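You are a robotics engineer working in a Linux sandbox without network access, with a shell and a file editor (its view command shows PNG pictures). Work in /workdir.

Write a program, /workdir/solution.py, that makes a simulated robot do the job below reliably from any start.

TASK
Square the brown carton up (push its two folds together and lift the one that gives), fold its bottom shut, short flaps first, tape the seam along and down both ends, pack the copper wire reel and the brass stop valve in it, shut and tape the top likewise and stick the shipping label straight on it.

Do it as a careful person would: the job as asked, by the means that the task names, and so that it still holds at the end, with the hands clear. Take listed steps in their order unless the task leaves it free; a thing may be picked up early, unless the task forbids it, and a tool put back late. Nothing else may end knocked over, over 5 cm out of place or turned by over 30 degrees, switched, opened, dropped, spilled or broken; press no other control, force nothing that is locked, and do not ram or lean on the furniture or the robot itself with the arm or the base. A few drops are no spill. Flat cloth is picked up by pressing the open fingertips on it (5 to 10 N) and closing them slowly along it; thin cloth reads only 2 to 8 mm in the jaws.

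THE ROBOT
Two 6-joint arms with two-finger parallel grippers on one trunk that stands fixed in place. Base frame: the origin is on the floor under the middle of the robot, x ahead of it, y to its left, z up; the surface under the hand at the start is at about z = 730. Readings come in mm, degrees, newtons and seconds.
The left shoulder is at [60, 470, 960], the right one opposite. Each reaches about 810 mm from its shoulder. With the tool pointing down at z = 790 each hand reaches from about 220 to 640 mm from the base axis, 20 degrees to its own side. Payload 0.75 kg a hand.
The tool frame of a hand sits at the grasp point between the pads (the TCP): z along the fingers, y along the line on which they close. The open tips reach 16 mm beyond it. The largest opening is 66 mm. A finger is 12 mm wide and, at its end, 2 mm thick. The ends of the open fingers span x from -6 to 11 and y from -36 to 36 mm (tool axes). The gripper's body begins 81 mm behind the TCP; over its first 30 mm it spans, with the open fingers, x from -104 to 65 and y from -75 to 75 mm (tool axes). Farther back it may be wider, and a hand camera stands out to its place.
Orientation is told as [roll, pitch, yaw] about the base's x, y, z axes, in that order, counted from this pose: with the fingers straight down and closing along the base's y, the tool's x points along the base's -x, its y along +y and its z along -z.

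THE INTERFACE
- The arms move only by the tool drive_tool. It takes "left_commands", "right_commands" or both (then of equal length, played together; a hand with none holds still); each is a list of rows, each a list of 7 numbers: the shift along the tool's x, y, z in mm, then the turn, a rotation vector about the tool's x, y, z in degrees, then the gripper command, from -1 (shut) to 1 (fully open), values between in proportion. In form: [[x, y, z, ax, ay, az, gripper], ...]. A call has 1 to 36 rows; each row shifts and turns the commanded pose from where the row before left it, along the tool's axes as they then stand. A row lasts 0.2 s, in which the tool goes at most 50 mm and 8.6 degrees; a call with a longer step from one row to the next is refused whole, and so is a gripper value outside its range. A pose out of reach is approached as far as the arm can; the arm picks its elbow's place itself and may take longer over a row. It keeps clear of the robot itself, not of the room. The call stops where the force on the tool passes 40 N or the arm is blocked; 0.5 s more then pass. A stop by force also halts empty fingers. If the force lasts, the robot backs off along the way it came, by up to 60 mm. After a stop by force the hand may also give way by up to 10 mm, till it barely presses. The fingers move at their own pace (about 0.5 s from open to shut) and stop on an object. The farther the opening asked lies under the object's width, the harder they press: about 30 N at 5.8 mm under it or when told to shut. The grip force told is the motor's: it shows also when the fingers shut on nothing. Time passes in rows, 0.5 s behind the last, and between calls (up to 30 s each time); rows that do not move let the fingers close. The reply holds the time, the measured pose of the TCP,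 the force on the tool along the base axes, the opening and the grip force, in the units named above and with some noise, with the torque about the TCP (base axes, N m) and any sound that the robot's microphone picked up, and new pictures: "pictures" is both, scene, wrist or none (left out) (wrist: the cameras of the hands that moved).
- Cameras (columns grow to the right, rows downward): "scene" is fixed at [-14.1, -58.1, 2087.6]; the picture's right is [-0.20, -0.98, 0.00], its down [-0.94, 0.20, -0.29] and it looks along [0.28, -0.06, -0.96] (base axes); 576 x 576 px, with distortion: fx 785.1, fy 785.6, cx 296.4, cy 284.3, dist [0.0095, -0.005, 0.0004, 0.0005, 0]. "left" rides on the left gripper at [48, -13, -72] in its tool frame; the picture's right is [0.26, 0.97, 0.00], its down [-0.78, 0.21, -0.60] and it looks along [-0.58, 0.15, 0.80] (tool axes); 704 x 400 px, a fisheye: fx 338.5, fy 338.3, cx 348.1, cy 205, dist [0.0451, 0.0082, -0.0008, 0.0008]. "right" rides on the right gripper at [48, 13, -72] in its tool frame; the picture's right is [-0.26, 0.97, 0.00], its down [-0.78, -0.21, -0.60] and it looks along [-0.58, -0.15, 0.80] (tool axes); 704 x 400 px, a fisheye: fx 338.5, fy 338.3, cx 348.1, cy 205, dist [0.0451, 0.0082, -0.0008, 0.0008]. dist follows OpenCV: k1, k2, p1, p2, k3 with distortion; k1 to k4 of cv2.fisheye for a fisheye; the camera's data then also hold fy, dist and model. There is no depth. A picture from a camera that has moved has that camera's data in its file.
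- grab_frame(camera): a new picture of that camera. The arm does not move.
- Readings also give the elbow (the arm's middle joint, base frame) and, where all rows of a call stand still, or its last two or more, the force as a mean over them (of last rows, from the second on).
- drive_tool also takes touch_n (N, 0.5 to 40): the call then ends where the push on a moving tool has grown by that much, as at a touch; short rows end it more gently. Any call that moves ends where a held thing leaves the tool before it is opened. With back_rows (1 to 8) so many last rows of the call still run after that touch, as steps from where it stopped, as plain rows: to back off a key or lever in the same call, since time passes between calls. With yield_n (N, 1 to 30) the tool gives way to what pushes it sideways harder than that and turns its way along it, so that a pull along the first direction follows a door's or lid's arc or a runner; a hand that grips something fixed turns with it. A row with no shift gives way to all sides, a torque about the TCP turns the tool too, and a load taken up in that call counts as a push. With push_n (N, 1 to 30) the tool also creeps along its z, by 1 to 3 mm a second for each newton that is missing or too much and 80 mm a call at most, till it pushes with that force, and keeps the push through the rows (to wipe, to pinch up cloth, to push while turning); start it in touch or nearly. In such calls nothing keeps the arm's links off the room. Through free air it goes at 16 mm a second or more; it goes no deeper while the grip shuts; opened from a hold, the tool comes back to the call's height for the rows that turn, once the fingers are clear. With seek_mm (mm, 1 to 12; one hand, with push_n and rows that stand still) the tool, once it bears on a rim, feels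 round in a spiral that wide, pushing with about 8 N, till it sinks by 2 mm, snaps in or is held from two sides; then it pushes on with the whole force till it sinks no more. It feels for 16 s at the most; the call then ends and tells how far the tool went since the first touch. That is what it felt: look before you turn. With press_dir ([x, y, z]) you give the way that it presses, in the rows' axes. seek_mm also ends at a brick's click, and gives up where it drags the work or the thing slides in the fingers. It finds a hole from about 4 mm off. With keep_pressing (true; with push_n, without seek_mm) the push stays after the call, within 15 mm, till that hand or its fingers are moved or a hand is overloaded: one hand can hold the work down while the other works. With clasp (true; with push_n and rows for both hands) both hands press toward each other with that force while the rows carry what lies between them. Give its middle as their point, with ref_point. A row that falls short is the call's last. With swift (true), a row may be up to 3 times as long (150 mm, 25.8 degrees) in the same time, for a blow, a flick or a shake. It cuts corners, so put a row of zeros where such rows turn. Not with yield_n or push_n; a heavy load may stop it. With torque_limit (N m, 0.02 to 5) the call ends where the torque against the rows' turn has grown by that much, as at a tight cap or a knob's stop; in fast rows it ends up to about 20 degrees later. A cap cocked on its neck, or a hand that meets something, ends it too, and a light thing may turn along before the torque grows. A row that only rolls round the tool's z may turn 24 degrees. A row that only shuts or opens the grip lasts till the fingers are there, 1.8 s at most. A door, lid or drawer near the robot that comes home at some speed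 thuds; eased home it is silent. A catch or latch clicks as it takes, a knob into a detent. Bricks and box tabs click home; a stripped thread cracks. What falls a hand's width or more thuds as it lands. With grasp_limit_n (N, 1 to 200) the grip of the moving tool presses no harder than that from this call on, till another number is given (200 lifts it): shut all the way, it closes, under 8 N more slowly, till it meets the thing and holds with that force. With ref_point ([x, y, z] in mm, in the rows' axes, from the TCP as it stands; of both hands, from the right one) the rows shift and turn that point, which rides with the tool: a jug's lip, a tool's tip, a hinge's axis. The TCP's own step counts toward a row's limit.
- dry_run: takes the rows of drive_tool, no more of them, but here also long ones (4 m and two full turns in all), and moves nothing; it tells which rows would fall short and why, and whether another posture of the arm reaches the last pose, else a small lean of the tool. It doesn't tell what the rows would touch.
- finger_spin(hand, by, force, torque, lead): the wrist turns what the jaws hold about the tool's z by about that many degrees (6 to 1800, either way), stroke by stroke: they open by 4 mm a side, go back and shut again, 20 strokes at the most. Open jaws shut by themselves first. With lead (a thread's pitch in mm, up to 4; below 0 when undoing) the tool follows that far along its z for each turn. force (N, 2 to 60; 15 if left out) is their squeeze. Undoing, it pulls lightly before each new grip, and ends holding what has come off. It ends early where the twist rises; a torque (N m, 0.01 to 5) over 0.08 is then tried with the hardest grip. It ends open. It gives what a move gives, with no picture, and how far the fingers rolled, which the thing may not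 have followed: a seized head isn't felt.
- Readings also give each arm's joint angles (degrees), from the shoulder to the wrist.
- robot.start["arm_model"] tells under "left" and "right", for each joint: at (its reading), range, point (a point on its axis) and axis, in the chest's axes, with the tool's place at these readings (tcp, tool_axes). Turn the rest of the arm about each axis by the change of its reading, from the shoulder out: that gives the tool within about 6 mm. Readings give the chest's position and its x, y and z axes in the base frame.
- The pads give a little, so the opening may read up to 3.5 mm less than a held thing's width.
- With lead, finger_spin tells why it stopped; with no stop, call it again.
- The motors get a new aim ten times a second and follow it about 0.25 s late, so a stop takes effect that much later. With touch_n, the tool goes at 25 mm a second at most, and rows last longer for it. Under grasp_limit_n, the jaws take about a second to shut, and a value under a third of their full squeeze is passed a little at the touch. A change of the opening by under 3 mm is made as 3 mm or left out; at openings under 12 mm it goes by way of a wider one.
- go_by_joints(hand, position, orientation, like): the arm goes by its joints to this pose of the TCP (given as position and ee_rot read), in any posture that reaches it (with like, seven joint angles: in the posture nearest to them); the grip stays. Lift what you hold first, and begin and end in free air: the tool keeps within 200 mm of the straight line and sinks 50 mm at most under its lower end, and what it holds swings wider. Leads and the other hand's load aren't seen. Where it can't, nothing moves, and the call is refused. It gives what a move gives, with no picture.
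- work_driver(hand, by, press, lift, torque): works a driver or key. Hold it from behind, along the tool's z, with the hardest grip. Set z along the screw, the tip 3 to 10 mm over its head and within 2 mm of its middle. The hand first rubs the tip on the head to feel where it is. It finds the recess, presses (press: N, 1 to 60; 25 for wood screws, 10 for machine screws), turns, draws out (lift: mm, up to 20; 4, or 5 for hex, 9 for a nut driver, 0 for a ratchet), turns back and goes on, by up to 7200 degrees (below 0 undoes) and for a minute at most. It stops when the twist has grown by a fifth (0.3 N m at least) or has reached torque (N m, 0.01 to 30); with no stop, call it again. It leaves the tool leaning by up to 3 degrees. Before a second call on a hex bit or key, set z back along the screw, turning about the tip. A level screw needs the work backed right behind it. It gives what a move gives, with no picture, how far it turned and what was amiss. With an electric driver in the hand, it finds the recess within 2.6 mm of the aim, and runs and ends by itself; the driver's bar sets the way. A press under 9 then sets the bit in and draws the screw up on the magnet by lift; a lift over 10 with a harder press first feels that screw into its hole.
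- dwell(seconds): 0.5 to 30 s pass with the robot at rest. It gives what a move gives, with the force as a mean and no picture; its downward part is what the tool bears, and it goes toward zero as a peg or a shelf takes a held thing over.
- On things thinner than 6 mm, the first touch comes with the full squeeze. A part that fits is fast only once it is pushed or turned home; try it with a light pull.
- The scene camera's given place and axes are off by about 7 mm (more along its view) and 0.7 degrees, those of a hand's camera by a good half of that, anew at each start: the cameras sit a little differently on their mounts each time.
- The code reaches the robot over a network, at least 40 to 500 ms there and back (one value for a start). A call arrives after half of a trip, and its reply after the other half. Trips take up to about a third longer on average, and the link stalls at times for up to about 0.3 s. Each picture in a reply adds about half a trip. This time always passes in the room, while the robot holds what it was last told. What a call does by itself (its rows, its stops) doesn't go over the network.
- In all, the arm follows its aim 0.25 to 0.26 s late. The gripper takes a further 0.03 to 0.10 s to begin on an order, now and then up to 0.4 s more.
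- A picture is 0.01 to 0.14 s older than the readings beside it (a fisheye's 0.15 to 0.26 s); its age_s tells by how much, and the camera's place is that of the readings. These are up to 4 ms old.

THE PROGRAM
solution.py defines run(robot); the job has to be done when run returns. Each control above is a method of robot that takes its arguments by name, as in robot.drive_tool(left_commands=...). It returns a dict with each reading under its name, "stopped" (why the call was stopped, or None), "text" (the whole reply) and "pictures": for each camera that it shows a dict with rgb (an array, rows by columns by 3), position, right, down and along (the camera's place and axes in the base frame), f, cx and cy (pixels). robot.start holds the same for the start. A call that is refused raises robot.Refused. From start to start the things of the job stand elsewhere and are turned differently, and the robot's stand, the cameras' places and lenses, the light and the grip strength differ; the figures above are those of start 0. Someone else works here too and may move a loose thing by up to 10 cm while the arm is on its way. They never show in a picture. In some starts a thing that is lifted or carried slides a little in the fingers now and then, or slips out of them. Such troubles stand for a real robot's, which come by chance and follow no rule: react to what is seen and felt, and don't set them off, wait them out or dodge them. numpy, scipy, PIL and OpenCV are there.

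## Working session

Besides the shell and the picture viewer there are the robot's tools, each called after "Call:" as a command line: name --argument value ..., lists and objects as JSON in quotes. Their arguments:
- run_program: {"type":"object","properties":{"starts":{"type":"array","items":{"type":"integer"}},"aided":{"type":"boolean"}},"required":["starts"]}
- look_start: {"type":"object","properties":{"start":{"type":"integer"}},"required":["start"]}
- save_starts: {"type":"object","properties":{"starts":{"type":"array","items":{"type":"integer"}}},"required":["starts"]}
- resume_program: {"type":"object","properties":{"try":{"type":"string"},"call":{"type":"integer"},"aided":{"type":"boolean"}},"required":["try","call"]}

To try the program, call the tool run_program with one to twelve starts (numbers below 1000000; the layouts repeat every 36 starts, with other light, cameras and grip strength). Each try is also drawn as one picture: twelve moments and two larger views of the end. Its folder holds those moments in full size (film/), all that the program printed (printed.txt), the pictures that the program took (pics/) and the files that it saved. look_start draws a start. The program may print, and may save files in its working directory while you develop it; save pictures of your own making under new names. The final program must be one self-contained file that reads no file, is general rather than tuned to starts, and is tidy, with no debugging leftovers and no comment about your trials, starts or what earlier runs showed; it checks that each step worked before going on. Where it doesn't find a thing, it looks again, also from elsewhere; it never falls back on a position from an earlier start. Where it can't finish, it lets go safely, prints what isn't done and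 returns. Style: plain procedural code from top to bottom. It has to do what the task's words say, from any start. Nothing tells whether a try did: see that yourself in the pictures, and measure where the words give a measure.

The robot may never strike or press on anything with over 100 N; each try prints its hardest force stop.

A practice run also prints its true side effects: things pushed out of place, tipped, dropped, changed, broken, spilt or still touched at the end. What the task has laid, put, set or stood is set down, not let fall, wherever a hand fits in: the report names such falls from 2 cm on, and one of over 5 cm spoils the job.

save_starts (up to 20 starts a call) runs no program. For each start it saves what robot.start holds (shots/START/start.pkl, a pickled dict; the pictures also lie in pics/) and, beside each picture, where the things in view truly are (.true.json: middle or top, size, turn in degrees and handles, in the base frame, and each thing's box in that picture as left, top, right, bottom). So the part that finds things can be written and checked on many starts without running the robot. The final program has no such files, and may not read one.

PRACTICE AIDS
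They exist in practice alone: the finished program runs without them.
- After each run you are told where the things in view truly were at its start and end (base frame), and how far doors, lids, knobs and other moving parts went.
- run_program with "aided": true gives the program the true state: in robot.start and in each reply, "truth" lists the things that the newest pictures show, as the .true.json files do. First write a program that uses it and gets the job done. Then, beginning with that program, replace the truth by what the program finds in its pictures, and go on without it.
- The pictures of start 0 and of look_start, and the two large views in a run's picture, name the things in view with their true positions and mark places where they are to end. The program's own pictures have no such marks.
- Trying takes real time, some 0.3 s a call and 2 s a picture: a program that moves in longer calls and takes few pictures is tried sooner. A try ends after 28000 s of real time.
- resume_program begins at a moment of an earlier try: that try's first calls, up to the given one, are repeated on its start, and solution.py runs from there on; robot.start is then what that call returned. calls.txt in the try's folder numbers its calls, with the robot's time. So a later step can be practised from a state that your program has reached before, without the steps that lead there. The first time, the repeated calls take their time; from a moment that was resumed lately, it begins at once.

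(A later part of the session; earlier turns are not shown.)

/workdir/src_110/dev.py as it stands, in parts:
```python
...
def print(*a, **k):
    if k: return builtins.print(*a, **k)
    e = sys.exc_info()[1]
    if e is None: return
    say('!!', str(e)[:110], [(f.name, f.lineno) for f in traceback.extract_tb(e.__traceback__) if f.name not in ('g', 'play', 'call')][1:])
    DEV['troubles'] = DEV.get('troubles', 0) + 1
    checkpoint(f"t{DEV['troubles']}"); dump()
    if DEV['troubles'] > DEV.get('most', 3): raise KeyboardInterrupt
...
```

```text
truly, at the start (base frame, mm): brown carton middle [374.0, -53.0, 732.0], turned -101.0 degrees; copper wire reel middle [314.0, 221.0, 749.0], turned 135.0 degrees; brown carton inside top [331.0, -45.0, 808.0], turned -101.0 degrees; brass stop valve middle [350.0, 123.0, 750.0], turned 14.0 degrees; shipping label middle [474.0, 201.0, 805.0], turned -111.0 degrees; terminal cover middle [481.0, 336.0, 751.0], turned -90.0 degrees; label feeder middle [498.0, 192.0, 767.0], turned -111.0 degrees; terminal block middle [357.0, 333.0, 748.0], turned -90.0 degrees; shaft cap middle [419.0, 375.0, 746.0], turned -90.0 degrees; speed knob middle [543.0, 320.0, 748.0], turned -90.0 degrees; capacitor middle [543.0, 375.0, 766.0], turned -90.0 degrees; motor parts board middle [450.0, 402.0, 735.0], turned -90.0 degrees; thumb nut middle [419.0, 430.0, 747.0], turned 90.0 degrees; thumb nut middle [481.0, 430.0, 747.0], turned 90.0 degrees; thumb nut middle [357.0, 430.0, 747.0], turned 90.0 degrees; brown carton left wall middle [381.0, -19.0, 738.0], turned to 2.0 degrees (shut 90.0, open 0.0)
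truly, at the end (base frame, mm): brown carton middle [400.0, -62.0, 782.0], turned 6.0 degrees; copper wire reel middle [348.0, -15.0, 749.0], turned 172.0 degrees; brown carton inside top [408.0, -138.0, 738.0], turned 6.0 degrees; brass stop valve middle [418.0, -107.0, 754.0], turned 105.0 degrees; shipping label middle [474.0, 201.0, 805.0], turned -111.0 degrees; brown carton back top flap middle [416.0, -232.0, 867.0], turned to -27.1 degrees (shut 90.0, open 0.0); thumb nut middle [419.0, 430.0, 747.0], turned 90.0 degrees; thumb nut middle [357.0, 430.0, 747.0], turned 90.0 degrees; ball bearing middle [419.0, 485.0, 745.0], turned -90.0 degrees; ball bearing middle [357.0, 485.0, 745.0], turned -90.0 degrees; red tape gun middle [463.0, -408.0, 759.0], turned 22.0 degrees; thumb nut middle [481.0, 430.0, 747.0], turned 90.0 degrees; shaft sleeve middle [481.0, 485.0, 745.0], turned -90.0 degrees; shaft cap middle [419.0, 375.0, 746.0], turned -90.0 degrees; motor parts board middle [450.0, 402.0, 735.0], turned -90.0 degrees; capacitor middle [543.0, 375.0, 766.0], turned -90.0 degrees
truly, parts that move: brown carton left wall turns from 90 (shut) to 0 (open) degrees: 2 at the start, 2 to 135 on the way, 90.9 at the end; brown carton back top flap turns from 90 (shut) to 0 (open) degrees: 0 at the start, -53.8 to 4.7 on the way, -27.1 at the end; brown carton back wall turns from 90 (shut) to 0 (open) degrees: 178 at the start, 45 to 178 on the way, 89.1 at the end; brown carton back bottom flap turns from 90 (shut) to 0 (open) degrees: 0 at the start, 0 to 90.8 on the way, 90 at the end; brown carton front top flap turns from 90 (shut) to 0 (open) degrees: 0 at the start, -50.5 to 1.4 on the way, -25.5 at the end; brown carton left top flap turns from 90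 (shut) to 0 (open) degrees: 0 at the start, 0 to 0 on the way, 0 at the end; brown carton left bottom flap turns from 90 (shut) to 0 (open) degrees: 0 at the start, 0 to 148.2 on the way, 90 at the end; brown carton front bottom flap turns from 90 (shut) to 0 (open) degrees: 0 at the start, -1.5 to 90.6 on the way, 90.3 at the end
Trouble: the right hand cannot get at the reel.
Trouble: the reel is not where it was.
Trouble: the reel is not where it was.
Trouble: the reel is not where it was.
Trouble: the reel is not where it was.
Trouble: the reel is not where it was.
Not done: pack the reel and the valve; fold the top's short flaps; shut and tape the top; take the label; stick the label on.

start 139: the program ran to its end; ended at 1133 s after 419 calls; force stops 0; side effects: none; picture: runs/110_start139/film.png
truly, at the start (base frame, mm): brown carton middle [392.0, -129.0, 732.0], turned -59.0 degrees; copper wire reel middle [345.0, 151.0, 749.0], turned -13.0 degrees; brown carton inside top [354.0, -152.0, 808.0], turned -59.0 degrees; brass stop valve middle [452.0, 94.0, 750.0], turned 143.0 degrees; shipping label middle [543.0, 189.0, 805.0], turned -85.0 degrees; brown carton left bottom flap middle [301.0, -143.0, 738.0], turned to 0.0 degrees (shut 90.0, open 0.0); brown carton front bottom flap middle [315.0, -175.0, 732.0], turned to 0.0 degrees (shut 90.0, open 0.0); brown carton left wall middle [374.0, -99.0, 738.0], turned to 2.0 degrees (shut 90.0, open 0.0); terminal block middle [357.0, 333.0, 748.0], turned -90.0 degrees; brown carton left top flap middle [447.0, -56.0, 738.0], turned to 0.0 degrees (shut 90.0, open 0.0); label feeder middle [569.0, 191.0, 767.0], turned -85.0 degrees; brown carton back bottom flap middle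 [392.0, -304.0, 741.0], turned to 0.0 degrees (shut 90.0, open 0.0); brown carton front top flap middle [468.0, -84.0, 732.0], turned to 0.0 degrees (shut 90.0, open 0.0); brown carton back wall middle [468.0, -258.0, 741.0], turned to 178.0 degrees (shut 90.0, open 0.0); terminal cover middle [481.0, 336.0, 751.0], turned -90.0 degrees; shaft cap middle [419.0, 375.0, 746.0], turned -90.0 degrees
truly, at the end (base frame, mm): brown carton middle [385.0, -73.0, 782.0], turned 8.0 degrees; shipping label middle [395.0, -125.0, 835.0], turned -81.0 degrees; red tape gun middle [456.0, -485.0, 759.0], turned -14.0 degrees; thumb nut middle [419.0, 430.0, 747.0], turned 90.0 degrees; thumb nut middle [357.0, 430.0, 747.0], turned 90.0 degrees; ball bearing middle [419.0, 485.0, 745.0], turned -90.0 degrees; ball bearing middle [357.0, 485.0, 745.0], turned -90.0 degrees; thumb nut middle [481.0, 430.0, 747.0], turned 90.0 degrees; shaft cap middle [419.0, 375.0, 746.0], turned -90.0 degrees; shaft sleeve middle [481.0, 485.0, 745.0], turned -90.0 degrees; motor parts board middle [450.0, 402.0, 735.0], turned -90.0 degrees; capacitor middle [543.0, 375.0, 766.0], turned -90.0 degrees; terminal block middle [357.0, 333.0, 748.0], turned -90.0 degrees; terminal cover middle [481.0, 336.0, 751.0], turned -90.0 degrees; thumb nut middle [543.0, 430.0, 747.0], turned 90.0 degrees; dust collar middle [543.0, 485.0, 744.0], turned -90.0 degrees
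truly, parts that move: brown carton left bottom flap turns from 90 (shut) to 0 (open) degrees: 0 at the start, 0 to 148.7 on the way, 89.7 at the end; brown carton front bottom flap turns from 90 (shut) to 0 (open) degrees: 0 at the start, -1.5 to 90.4 on the way, 90 at the end; brown carton left wall turns from 90 (shut) to 0 (open) degrees: 2 at the start, 2 to 135 on the way, 91.2 at the end; brown carton left top flap turns from 90 (shut) to 0 (open) degrees: 0 at the start, 0 to 146.1 on the way, 90 at the end; brown carton back bottom flap turns from 90 (shut) to 0 (open) degrees: 0 at the start, 0 to 90.6 on the way, 90 at the end; brown carton front top flap turns from 90 (shut) to 0 (open) degrees: 0 at the start, -51.3 to 90.5 on the way, 90.3 at the end; brown carton back wall turns from 90 (shut) to 0 (open) degrees: 178 at the start, 45 to 178 on the way, 88.8 at the end; brown carton back top flap turns from 90 (shut) to 0 (open) degrees: 0 at the start, -53.7 to 90.8 on the way, 90.1 at the end
The carton is packed, taped and labelled.

start 140: the program ran to its end; ended at 1110 s after 392 calls; force stops 0; side effects: none; picture: runs/110_start140/film.png
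truly, at the start (base frame, mm): brown carton middle [401.0, -149.0, 732.0], turned -77.0 degrees; copper wire reel middle [470.0, 30.0, 749.0], turned 105.0 degrees; brown carton inside top [357.0, -159.0, 808.0], turned -77.0 degrees; brass stop valve middle [344.0, 86.0, 750.0], turned -151.0 degrees; shipping label middle [501.0, 148.0, 805.0], turned -79.0 degrees; brown carton front bottom flap middle [314.0, -169.0, 732.0], turned to 0.0 degrees (shut 90.0, open 0.0); brown carton back bottom flap middle [347.0, -315.0, 741.0], turned to 0.0 degrees (shut 90.0, open 0.0); brown carton left bottom flap middle [310.0, -134.0, 738.0], turned to 0.0 degrees (shut 90.0, open 0.0); brown carton back wall middle [434.0, -296.0, 741.0], turned to 178.0 degrees (shut 90.0, open 0.0); brown carton left wall middle [393.0, -115.0, 738.0], turned to 2.0 degrees (shut 90.0, open 0.0); label feeder middle [527.0, 153.0, 767.0], turned -79.0 degrees; terminal block middle [407.0, 283.0, 748.0], turned -90.0 degrees; brown carton left top flap middle [476.0, -97.0, 738.0], turned to 0.0 degrees (shut 90.0, open 0.0); brown carton front top flap middle [488.0, -130.0, 732.0], turned to 0.0 degrees (shut 90.0, open 0.0); brown carton back top flap middle [520.0, -276.0, 741.0], turned to 0.0 degrees (shut 90.0, open 0.0); shaft cap middle [469.0, 325.0, 746.0], turned -90.0 degrees
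truly, at the end (base frame, mm): brown carton middle [389.0, -71.0, 782.0], turned 6.0 degrees; shipping label middle [398.0, -120.0, 835.0], turned -84.0 degrees; ball bearing middle [407.0, 435.0, 745.0], turned -90.0 degrees; thumb nut middle [407.0, 380.0, 747.0], turned 90.0 degrees; ball bearing middle [469.0, 435.0, 745.0], turned -90.0 degrees; thumb nut middle [469.0, 380.0, 747.0], turned 90.0 degrees; red tape gun middle [515.0, -509.0, 759.0], turned -2.0 degrees; thumb nut middle [531.0, 380.0, 747.0], turned 90.0 degrees; shaft cap middle [469.0, 325.0, 746.0], turned -90.0 degrees; brown carton back top flap middle [400.0, -186.0, 833.0], turned to 90.1 degrees (shut 90.0, open 0.0); motor parts board middle [500.0, 352.0, 735.0], turned -90.0 degrees; terminal block middle [407.0, 283.0, 748.0], turned -90.0 degrees; brown carton back wall middle [404.0, -224.0, 782.0], turned to 89.3 degrees (shut 90.0, open 0.0); thumb nut middle [593.0, 380.0, 747.0], turned 90.0 degrees; capacitor middle [593.0, 325.0, 766.0], turned -90.0 degrees; terminal cover middle [531.0, 286.0, 751.0], turned -90.0 degrees
truly, parts that move: brown carton front bottom flap turns from 90 (shut) to 0 (open) degrees: 0 at the start, -1.5 to 90.5 on the way, 90 at the end; brown carton back bottom flap turns from 90 (shut) to 0 (open) degrees: 0 at the start, 0 to 90.7 on the way, 90 at the end; brown carton left bottom flap turns from 90 (shut) to 0 (open) degrees: 0 at the start, 0 to 147.7 on the way, 89.7 at the end; brown carton back wall turns from 90 (shut) to 0 (open) degrees: 178 at the start, 45 to 178 on the way, 89.3 at the end; brown carton left wall turns from 90 (shut) to 0 (open) degrees: 2 at the start, 2 to 135 on the way, 90.7 at the end; brown carton left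 top flap turns from 90 (shut) to 0 (open) degrees: 0 at the start, 0 to 145.1 on the way, 90.7 at the end; brown carton front top flap turns from 90 (shut) to 0 (open) degrees: 0 at the start, -51.6 to 90.7 on the way, 90.4 at the end; brown carton back top flap turns from 90 (shut) to 0 (open) degrees: 0 at the start, -54.9 to 91 on the way, 90.1 at the end
The carton is packed, taped and labelled.

start 141: the program ran to its end; ended at 1183 s after 382 calls; force stops 0; side effects: none; picture: runs/110_start141/film.png
truly, at the start (base frame, mm): brown carton middle [403.0, -37.0, 732.0], turned -91.0 degrees; copper wire reel middle [369.0, 243.0, 749.0], turned -13.0 degrees; brown carton inside top [358.0, -36.0, 808.0], turned -91.0 degrees; brass stop valve middle [399.0, 127.0, 750.0], turned -154.0 degrees; shipping label middle [559.0, 114.0, 805.0], turned -86.0 degrees; terminal block middle [357.0, 333.0, 748.0], turned -90.0 degrees; brown carton front bottom flap middle [314.0, -35.0, 732.0], turned to 0.0 degrees (shut 90.0, open 0.0); brown carton left bottom flap middle [318.0, 0.0, 738.0], turned to 0.0 degrees (shut 90.0, open 0.0); brown carton back bottom flap middle [312.0, -185.0, 741.0], turned to 0.0 degrees (shut 90.0, open 0.0); terminal cover middle [481.0, 336.0, 751.0], turned -90.0 degrees; shaft cap middle [419.0, 375.0, 746.0], turned -90.0 degrees; brown carton left wall middle [403.0, -1.0, 738.0], turned to 2.0 degrees (shut 90.0, open 0.0); brown carton back wall middle [401.0, -186.0, 741.0], turned to 178.0 degrees (shut 90.0, open 0.0); speed knob middle [543.0, 320.0, 748.0], turned -90.0 degrees; thumb nut middle [357.0, 430.0, 747.0], turned 90.0 degrees; label feeder middle [585.0, 116.0, 767.0],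 turned -86.0 degrees
truly, at the end (base frame, mm): brown carton middle [387.0, -71.0, 782.0], turned 8.0 degrees; shipping label middle [394.0, -121.0, 835.0], turned -82.0 degrees; red tape gun middle [438.0, -440.0, 759.0], turned 19.0 degrees; thumb nut middle [419.0, 430.0, 747.0], turned 90.0 degrees; thumb nut middle [357.0, 430.0, 747.0], turned 90.0 degrees; ball bearing middle [357.0, 485.0, 745.0], turned -90.0 degrees; thumb nut middle [481.0, 430.0, 747.0], turned 90.0 degrees; shaft cap middle [419.0, 375.0, 746.0], turned -90.0 degrees; motor parts board middle [450.0, 402.0, 735.0], turned -90.0 degrees; capacitor middle [543.0, 375.0, 766.0], turned -90.0 degrees; thumb nut middle [543.0, 430.0, 747.0], turned 90.0 degrees; terminal cover middle [481.0, 336.0, 751.0], turned -90.0 degrees; terminal block middle [357.0, 333.0, 748.0], turned -90.0 degrees; brown carton back top flap middle [399.0, -186.0, 833.0], turned to 90.1 degrees (shut 90.0, open 0.0); brown carton back wall middle [405.0, -223.0, 782.0], turned to 88.6 degrees (shut 90.0, open 0.0); speed knob middle [543.0, 320.0, 748.0], turned -90.0 degrees
truly, parts that move: brown carton front bottom flap turns from 90 (shut) to 0 (open) degrees: 0 at the start, -1.5 to 90.5 on the way, 90 at the end; brown carton left bottom flap turns from 90 (shut) to 0 (open) degrees: 0 at the start, 0 to 153.2 on the way, 89.7 at the end; brown carton back bottom flap turns from 90 (shut) to 0 (open) degrees: 0 at the start, 0 to 90.7 on the way, 90 at the end; brown carton left wall turns from 90 (shut) to 0 (open) degrees: 2 at the start, 2 to 135 on the way, 91.4 at the end; brown carton back wall turns from 90 (shut) to 0 (open) degrees: 178 at the start, 45 to 178 on the way, 88.6 at the end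; brown carton back top flap turns from 90 (shut) to 0 (open) degrees: 0 at the start, -54 to 90.8 on the way, 90.1 at the end; brown carton front top flap turns from 90 (shut) to 0 (open) degrees: 0 at the start, -49.6 to 90.4 on the way, 90.3 at the end; brown carton left top flap turns from 90 (shut) to 0 (open) degrees: 0 at the start, 0 to 147.5 on the way, 90.3 at the end
The carton is packed, taped and labelled.

start 142: the program ran to its end; ended at 1233 s after 382 calls; force stops 0; side effects: none; picture: runs/110_start142/film.png
truly, at the start (base frame, mm): brown carton middle [393.0, -162.0, 732.0], turned -59.0 degrees; copper wire reel middle [307.0, 87.0, 749.0], turned 170.0 degrees; brown carton inside top [355.0, -185.0, 808.0], turned -59.0 degrees; brass stop valve middle [536.0, 9.0, 750.0], turned -6.0 degrees; shipping label middle [444.0, 139.0, 805.0], turned -106.0 degrees; brown carton left bottom flap middle [302.0, -176.0, 738.0], turned to 0.0 degrees (shut 90.0, open 0.0); brown carton front bottom flap middle [317.0, -208.0, 732.0], turned to 0.0 degrees (shut 90.0, open 0.0); label feeder middle [469.0, 132.0, 767.0], turned -106.0 degrees; brown carton left wall middle [374.0, -132.0, 738.0], turned to 2.0 degrees (shut 90.0, open 0.0); brown carton back bottom flap middle [395.0, -336.0, 741.0], turned to 0.0 degrees (shut 90.0, open 0.0); brown carton back wall middle [471.0, -290.0, 741.0], turned to 178.0 degrees (shut 90.0, open 0.0); brown carton left top flap middle [447.0, -88.0, 738.0], turned to 0.0 degrees (shut 90.0, open 0.0); brown carton front top flap middle [469.0, -116.0, 732.0], turned to 0.0 degrees (shut 90.0, open 0.0); brown carton back top flap middle [546.0, -244.0, 741.0], turned to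 0.0 degrees (shut 90.0, open 0.0); terminal block middle [357.0, 283.0, 748.0], turned -90.0 degrees; terminal cover middle [481.0, 286.0, 751.0], turned -90.0 degrees
truly, at the end (base frame, mm): brown carton middle [389.0, -72.0, 782.0], turned 6.0 degrees; shipping label middle [398.0, -123.0, 835.0], turned -84.0 degrees; red tape gun middle [429.0, -492.0, 759.0], turned -6.0 degrees; ball bearing middle [419.0, 435.0, 745.0], turned -90.0 degrees; ball bearing middle [357.0, 435.0, 745.0], turned -90.0 degrees; thumb nut middle [419.0, 380.0, 747.0], turned 90.0 degrees; shaft sleeve middle [481.0, 435.0, 745.0], turned -90.0 degrees; thumb nut middle [357.0, 380.0, 747.0], turned 90.0 degrees; thumb nut middle [481.0, 380.0, 747.0], turned 90.0 degrees; shaft cap middle [419.0, 325.0, 746.0], turned -90.0 degrees; dust collar middle [543.0, 435.0, 744.0], turned -90.0 degrees; motor parts board middle [450.0, 352.0, 735.0], turned -90.0 degrees; thumb nut middle [543.0, 380.0, 747.0], turned 90.0 degrees; capacitor middle [543.0, 325.0, 766.0], turned -90.0 degrees; brown carton back top flap middle [399.0, -187.0, 833.0], turned to 90.2 degrees (shut 90.0, open 0.0); terminal cover middle [481.0, 286.0, 751.0], turned -90.0 degrees
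truly, parts that move: brown carton left bottom flap turns from 90 (shut) to 0 (open) degrees: 0 at the start, 0 to 150.4 on the way, 89.7 at the end; brown carton front bottom flap turns from 90 (shut) to 0 (open) degrees: 0 at the start, -1.5 to 90.7 on the way, 90 at the end; brown carton left wall turns from 90 (shut) to 0 (open) degrees: 2 at the start, 2 to 135 on the way, 90.8 at the end; brown carton back bottom flap turns from 90 (shut) to 0 (open) degrees: 0 at the start, 0 to 90.9 on the way, 90 at the end; brown carton back wall turns from 90 (shut) to 0 (open) degrees: 178 at the start, 45 to 178 on the way, 89.2 at the end; brown carton left top flap turns from 90 (shut) to 0 (open) degrees: 0 at the start, 0 to 147.1 on the way, 91.5 at the end; brown carton front top flap turns from 90 (shut) to 0 (open) degrees: 0 at the start, -53.3 to 90.7 on the way, 90.4 at the end; brown carton back top flap turns from 90 (shut) to 0 (open) degrees: 0 at the start, -54.3 to 91 on the way, 90.2 at the end
The carton is packed, taped and labelled.

start 143: the program ran to its end; ended at 1382 s after 463 calls; force stops 0; side effects: none; picture: runs/110_start143/film.png
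truly, at the start (base frame, mm): brown carton middle [350.0, -131.0, 732.0], turned -94.0 degrees; copper wire reel middle [299.0, 242.0, 749.0], turned -58.0 degrees; brown carton inside top [306.0, -128.0, 808.0], turned -94.0 degrees; brass stop valve middle [286.0, 129.0, 750.0], turned -71.0 degrees; shipping label middle [503.0, 96.0, 805.0], turned -71.0 degrees; brown carton back wall middle [340.0, -281.0, 741.0], turned to 178.0 degrees (shut 90.0, open 0.0); brown carton back top flap middle [429.0, -287.0, 741.0], turned to 0.0 degrees (shut 90.0, open 0.0); brown carton left wall middle [352.0, -96.0, 738.0], turned to 2.0 degrees (shut 90.0, open 0.0); brown carton front top flap middle [439.0, -137.0, 732.0], turned to 0.0 degrees (shut 90.0, open 0.0); brown carton back bottom flap middle [252.0, -275.0, 741.0], turned to 0.0 degrees (shut 90.0, open 0.0); brown carton left top flap middle [437.0, -102.0, 738.0], turned to 0.0 degrees (shut 90.0, open 0.0); brown carton front bottom flap middle [262.0, -125.0, 732.0], turned to 0.0 degrees (shut 90.0, open 0.0); brown carton left bottom flap middle [268.0, -91.0, 738.0], turned to 0.0 degrees (shut 90.0, open 0.0); label feeder middle [528.0, 104.0, 767.0], turned -71.0 degrees; terminal block middle [357.0, 333.0, 748.0], turned -90.0 degrees; terminal cover middle [481.0, 336.0, 751.0], turned -90.0 degrees
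truly, at the end (base frame, mm): brown carton middle [410.0, -33.0, 782.0], turned 0.0 degrees; shipping label middle [414.0, -86.0, 835.0], turned -90.0 degrees; red tape gun middle [469.0, -470.0, 759.0], turned 21.0 degrees; thumb nut middle [419.0, 430.0, 747.0], turned 90.0 degrees; thumb nut middle [357.0, 430.0, 747.0], turned 90.0 degrees; ball bearing middle [419.0, 485.0, 745.0], turned -90.0 degrees; ball bearing middle [357.0, 485.0, 745.0], turned -90.0 degrees; thumb nut middle [481.0, 430.0, 747.0], turned 90.0 degrees; shaft sleeve middle [481.0, 485.0, 745.0], turned -90.0 degrees; shaft cap middle [419.0, 375.0, 746.0], turned -90.0 degrees; motor parts board middle [450.0, 402.0, 735.0], turned -90.0 degrees; capacitor middle [543.0, 375.0, 766.0], turned -90.0 degrees; terminal block middle [357.0, 333.0, 748.0], turned -90.0 degrees; terminal cover middle [481.0, 336.0, 751.0], turned -90.0 degrees; thumb nut middle [543.0, 430.0, 747.0], turned 90.0 degrees; dust collar middle [543.0, 485.0, 744.0], turned -90.0 degrees
truly, parts that move: brown carton back wall turns from 90 (shut) to 0 (open) degrees: 178 at the start, 45 to 178 on the way, 91.3 at the end; brown carton back top flap turns from 90 (shut) to 0 (open) degrees: 0 at the start, -54 to 90.8 on the way, 90.1 at the end; brown carton left wall turns from 90 (shut) to 0 (open) degrees: 2 at the start, 2 to 135 on the way, 88.7 at the end; brown carton front top flap turns from 90 (shut) to 0 (open) degrees: 0 at the start, -51.3 to 90.5 on the way, 90.3 at the end; brown carton back bottom flap turns from 90 (shut) to 0 (open) degrees: 0 at the start, 0 to 90.4 on the way, 90 at the end; brown carton left top flap turns from 90 (shut) to 0 (open) degrees: 0 at the start, 0 to 141.8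 on the way, 90 at the end; brown carton front bottom flap turns from 90 (shut) to 0 (open) degrees: 0 at the start, -1.5 to 90.4 on the way, 90 at the end; brown carton left bottom flap turns from 90 (shut) to 0 (open) degrees: 0 at the start, 0 to 147.4 on the way, 89.7 at the end
Trouble: the tape does not pay out.
The carton is packed, taped and labelled.
```

```bash
cd /workdir; cat fin.py; ls runs/110_start137 runs/110_start137/pics | head -20; ls runs/110_start137/pics | wc -l; grep -n "" runs/110_start137/calls.txt | sed -n '215,330p' | cut -c1-150
```

```text
"""loader for runs of the final build: exec after off.py; V=load_final(run)"""
MOUNT={h:(np.array([48,-13*SIDE[h],-72.]),(lambda u:u[0]@u[2])(np.linalg.svd(np.column_stack([[0.26*SIDE[h],0.97,0],[-0.78,0.21*SIDE[h],-0.60],[-0.58,0.15*SIDE[h],0.80]])))) for h in HANDS}
def load_final(run,lo=0,hi=9999):
    files=[f for f in sorted(glob.glob(f'/workdir/runs/{run}/pics/*.json')) if 'true' not in f];meta=[]
    for f in files:
        c=json.load(open(f));n=f.split('_')[-1][:-5];u,_,v=np.linalg.svd(np.column_stack([c['right'],c['down'],c['along']]));c.update(camera=n,given=(np.array(c['position']),u@v),file=f[:-5]+'.png',index=int(f.split('/')[-1].split('_')[0]))
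        if n!='scene':
            ax=c['given'][1]@MOUNT[n][1].T;c['q']=inverse(n,(c['given'][0]-ax@MOUNT[n][0],ax),None,SHOULDER[n])
        meta.append(c)
    V=[]
    for c in meta:
        if not lo<=c['index']<=hi: continue
        J={}
        for h in HANDS:
            o=min((m for m in meta if m['camera']==h and m['q'] is not None),key=lambda m:abs(m['index']-c['index']));J[h]=o['q'] if abs(o['index']-c['index'])<3 else np.array(ASIDE,float)
        c.setdefault('f',c.get('fx'));c.setdefault('fy',c['f']);c.setdefault('model','pinhole')
        V.append(settle_view(dict(c,rgb=cv2.imread(c['file'])[:,:,::-1].copy(),maps={},joints=J,jaws={h:66 for h in HANDS})))
    return V
runs/110_start137:
calls.txt
film
film.png
pics
printed.txt
solution.py

runs/110_start137/pics:
000_left.json
000_left.png
000_right.json
000_right.png
000_scene.json
000_scene.png
005_left.json
005_left.png
006_right.json
006_right.png
009_left.json
448
215:215 641.1 s grab_frame
216:216 641.8 s grab_frame
217:217 647.5 s drive_tool
218:218 650.3 s drive_tool
219:219 657.7 s drive_tool
220:220 660.5 s drive_tool
221:221 663.5 s drive_tool
222:222 666.4 s drive_tool
223:223 666.8 s grab_frame
224:224 667.5 s grab_frame
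225:225 668.1 s grab_frame
226:226 675.8 s drive_tool
227:227 678.2 s drive_tool
228:228 678.6 s grab_frame
229:229 680.7 s drive_tool
230:230 683.0 s drive_tool
231:231 683.5 s grab_frame
232:232 685.8 s drive_tool
233:233 687.8 s drive_tool
234:234 690.3 s drive_tool
235:235 693.1 s drive_tool
236:236 695.1 s drive_tool
237:237 697.6 s drive_tool
238:238 699.4 s drive_tool
239:239 701.7 s drive_tool
240:240 705.8 s drive_tool
241:241 713.0 s drive_tool
242:242 713.4 s grab_frame
243:243 715.2 s drive_tool
244:244 717.5 s drive_tool
245:245 718.0 s grab_frame
246:246 720.3 s drive_tool
247:247 722.4 s drive_tool
248:248 725.1 s drive_tool
249:249 730.7 s drive_tool
250:250 734.2 s drive_tool
251:251 737.1 s drive_tool
252:252 738.9 s drive_tool
253:253 742.9 s drive_tool
254:254 746.7 s drive_tool
255:255 747.1 s grab_frame
256:256 753.9 s drive_tool
257:257 757.2 s drive_tool
258:258 757.5 s grab_frame
259:259 759.4 s drive_tool
260:260 761.7 s drive_tool
261:261 762.1 s grab_frame
262:262 764.6 s drive_tool
263:263 766.5 s drive_tool
264:264 769.2 s drive_tool
265:265 771.7 s drive_tool
266:266 773.7 s drive_tool
267:267 776.5 s drive_tool
268:268 778.2 s drive_tool
269:269 780.5 s drive_tool
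270:270 784.6 s drive_tool
271:271 791.4 s drive_tool
272:272 791.8 s grab_frame
273:273 793.7 s drive_tool
274:274 796.1 s drive_tool
275:275 796.4 s grab_frame
276:276 798.9 s drive_tool
277:277 804.0 s drive_tool
278:278 804.5 s grab_frame
279:279 805.1 s grab_frame
280:280 812.7 s drive_tool
281:281 815.7 s drive_tool
282:282 820.9 s drive_tool
283:283 825.6 s drive_tool
284:284 826.0 s grab_frame
285:285 826.7 s grab_frame
286:286 827.4 s grab_frame
287:287 838.9 s drive_tool
288:288 839.4 s grab_frame
289:289 840.0 s grab_frame
290:290 847.6 s drive_tool
291:291 848.0 s grab_frame
292:292 848.6 s grab_frame
293:293 854.1 s drive_tool
294:294 854.6 s grab_frame
295:295 855.2 s grab_frame
296:296 857.7 s drive_tool
297:297 858.1 s grab_frame
298:298 858.8 s grab_frame
299:299 864.9 s drive_tool
300:300 865.4 s grab_frame
301:301 866.0 s grab_frame
302:302 866.7 s grab_frame
303:303 870.3 s drive_tool
304:304 870.7 s grab_frame
305:305 871.3 s grab_frame
306:306 871.9 s grab_frame
307:307 875.7 s drive_tool
308:308 876.1 s grab_frame
309:309 876.8 s grab_frame
310:310 879.7 s drive_tool
311:311 880.1 s grab_frame
312:312 880.7 s grab_frame
313:313 883.4 s drive_tool
314:314 883.8 s grab_frame
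315:315 884.5 s grab_frame
316:316 919.6 s drive_tool
317:317 920.0 s grab_frame
318:318 927.2 s drive_tool
319:319 933.2 s drive_tool
320:320 933.6 s grab_frame
321:321 938.4 s drive_tool
322:322 938.8 s grab_frame
323:323 939.5 s grab_frame
324:324 947.0 s drive_tool
325:325 949.9 s drive_tool
326:326 953.6 s drive_tool
327:327 958.2 s drive_tool
328:328 958.6 s grab_frame
329:329 959.3 s grab_frame
330:330 959.9 s grab_frame
```

View /workdir/runs/110_start137/film.png

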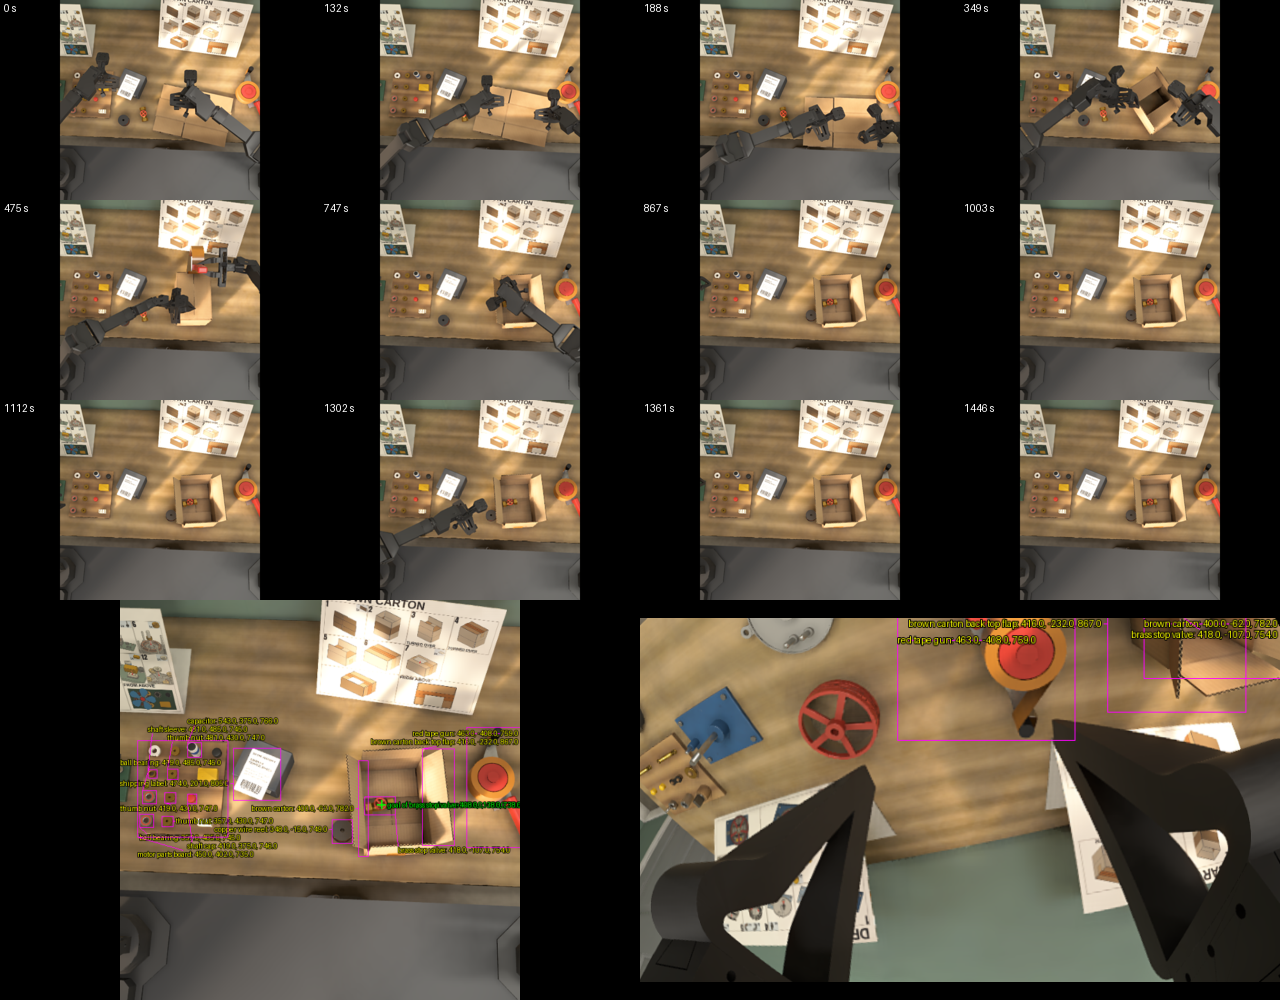

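```bash
cd /workdir; export OMP_NUM_THREADS=1 OPENBLAS_NUM_THREADS=1; python3 - <<'E'
import glob,cv2,numpy as np
fs=[f for f in sorted(glob.glob('runs/110_start137/pics/*.png')) if int(f.split('/')[-1].split('_')[0]) in (258,261,272,275,278,279,284,285,286,317,320,322,323,328,329)]
print(fs)
ims=[]
for f in fs:
    im=cv2.imread(f); im=cv2.resize(im,(440,250)) if im.shape[1]>600 else cv2.copyMakeBorder(cv2.resize(im[140:420,100:576],(425,250)),0,0,0,15,0)
    cv2.putText(im,f.split('/')[-1][:-4],(4,16),0,0.55,(0,255,255),2); ims.append(im)
while len(ims)%3: ims.append(np.zeros_like(ims[0]))
cv2.imwrite('v/m.png',np.vstack([np.hstack(ims[i:i+3]) for i in range(0,len(ims),3)]))
E
sed -n '1,545p' src/d_plan.py | grep -n "^def \|^[A-Z_]* =" 
```

```text
['runs/110_start137/pics/272_right.png', 'runs/110_start137/pics/275_right.png', 'runs/110_start137/pics/286_right.png', 'runs/110_start137/pics/317_right.png', 'runs/110_start137/pics/320_left.png', 'runs/110_start137/pics/323_left.png', 'runs/110_start137/pics/329_left.png']
7:THINGS = {}  # the place of each thing
8:GOODS = {"reel": ((53, 31.5), (44, 27)), "valve": ((31, 35), (44, 16))}  # how wide and how high they are taken: upright, rolled
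9:RIM = 37.5  # how high their top rims are
10:PACKED = {"reel": (22, 38), "valve": (12, 27)}  # how far from the carton's middle they go: out of the end flaps' swing
11:ROLLED = set()  # those of them that lie on their sides
12:FALLEN = {}  # those that have slipped out of a hand, and how many tries are left to take them up in the carton
13:GOODS_LOAD = 2, 30 * Z  # their weight, and where it hangs on the tool
14:BODIES = {"flat carton": [((75, 0, 7), (374, 254, 14))], "reel": [((0, 0, 19), (50, 50, 38))],
19:LABEL_Y = 26  # the label goes this far left of the seam
20:FIRM_X = 285  # from here on there is surely table
21:NEAREST_Y = 62  # a thing that lies farther right is in the way of the standing carton
24:def own(place, points):
29:def body_points(name):
34:def body(name, place):
38:def note(name, place):
42:def side_of(place, waist, side, shear=0):
51:FOLD_EDGE = np.array([-3, 0, 16.0])  # the edge of the fingertips that bears on a fold
52:OFF_MIDDLE = 16  # the folds are held this much toward the bottom flaps
53:OPENING = [  # shear, squeeze, slope of the diagonal, height, lean of each hand, share of the way to where it is to stand
57:GUN_GRIP = np.array([-36, 17, 34.0]), DOWN  # the gun's pose in the tool's axes
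58:GUN_LOAD = 4.3, GUN_GRIP[0] + GUN_GRIP[1] @ [20, -8, 26]
59:ROLLER = np.array([141, -50.5, 28])
60:HELD_ROLLER = GUN_GRIP[0] + GUN_GRIP[1] @ ROLLER
61:LEANS = {LEFT: (0, -10, -20, 10, 20, -30, 30, -45, 45), RIGHT: (-20, -30, -10, 0)}  # for the reel and the valve
62:TAIL = {UPSIDE_DOWN: 48, UPRIGHT: 44}  # how far down the end walls the tape goes; the top's must not meet the bottom's
65:def whole(stages):
69:def unzip(pairs):
73:def at_folds(middle, along, up, shear, squeeze, leans, wide=0, dip=0):
83:def beside_folds(flat, height, wide):
87:def pressed(pair, *forces):
92:def opening_way(flat, stand):
102:def standing_way(place):
112:def drag_way(hand, flat, goal, point):
120:def inner_finger(hinge, inward, tip, slope, turn, push):
127:def short_flap_way(hinge, inward, turn):
140:def long_flaps_way(place, waist, shear, angles):
155:def spread_way(place):
170:def gun_lifting_way(gun, grip, shift):
182:def strip_way(place, waist, pry=22):
207:def holding_way(place, waist):
216:def clasp(pivot, yaw, turned, squeeze=0, off=0):
227:def carrying_way(start, end, turn):
240:def shifted(place, point):
244:def shifting_way(place, work, waist):
248:def tipping_way(place, work):
253:def righting_way(place, work):
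258:def hold(name):
262:def grasp_way(name, foot, turn, lean, slant=0, heights=(85, 20, 0)):
269:def pinch(tip, toward):
276:def peeling_way(label):
283:def label_way(place, aside=0, askew=0):
290:def dabbing_way(place):
299:AMPLE = 25
302:def postures(hand, way):
312:def follow(hand, way):
316:def margins(hand, way, width, solids, carried=()):
325:def pair_margins(pairs, widths, solids):
330:def roomiest(options, room_for, ample):
346:def choose(options, room_for, purpose, ample=AMPLE):
353:def entry(hand, way):
364:def approach(left=None, right=None):
369:def by_nearness(places, near, weights=(1, 1, 0, 4)):
373:def carried_gun(grip):
377:def best_lifting_way(gun, grip):
388:def end_flap_margins(place, waist, solids):
393:def work_margins(place, waist):
409:def work_place(waist):
414:def standing_place(work):
429:def packing_place(start):
445:def grasp_turns(hand, name, foot):
451:def best_grasp(hand, name, foot, leans):
463:def lifting_shift(name, hand, way):
474:def packing_way(name, inside, lean):
485:def retrieving_way(name, foot, others):
494:def relay_place(name, lean):
508:def squaring_margins(flat, stand, solids):
513:def squaring_place(flat, stand):
528:def sliding_ways(flat, goal):
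```

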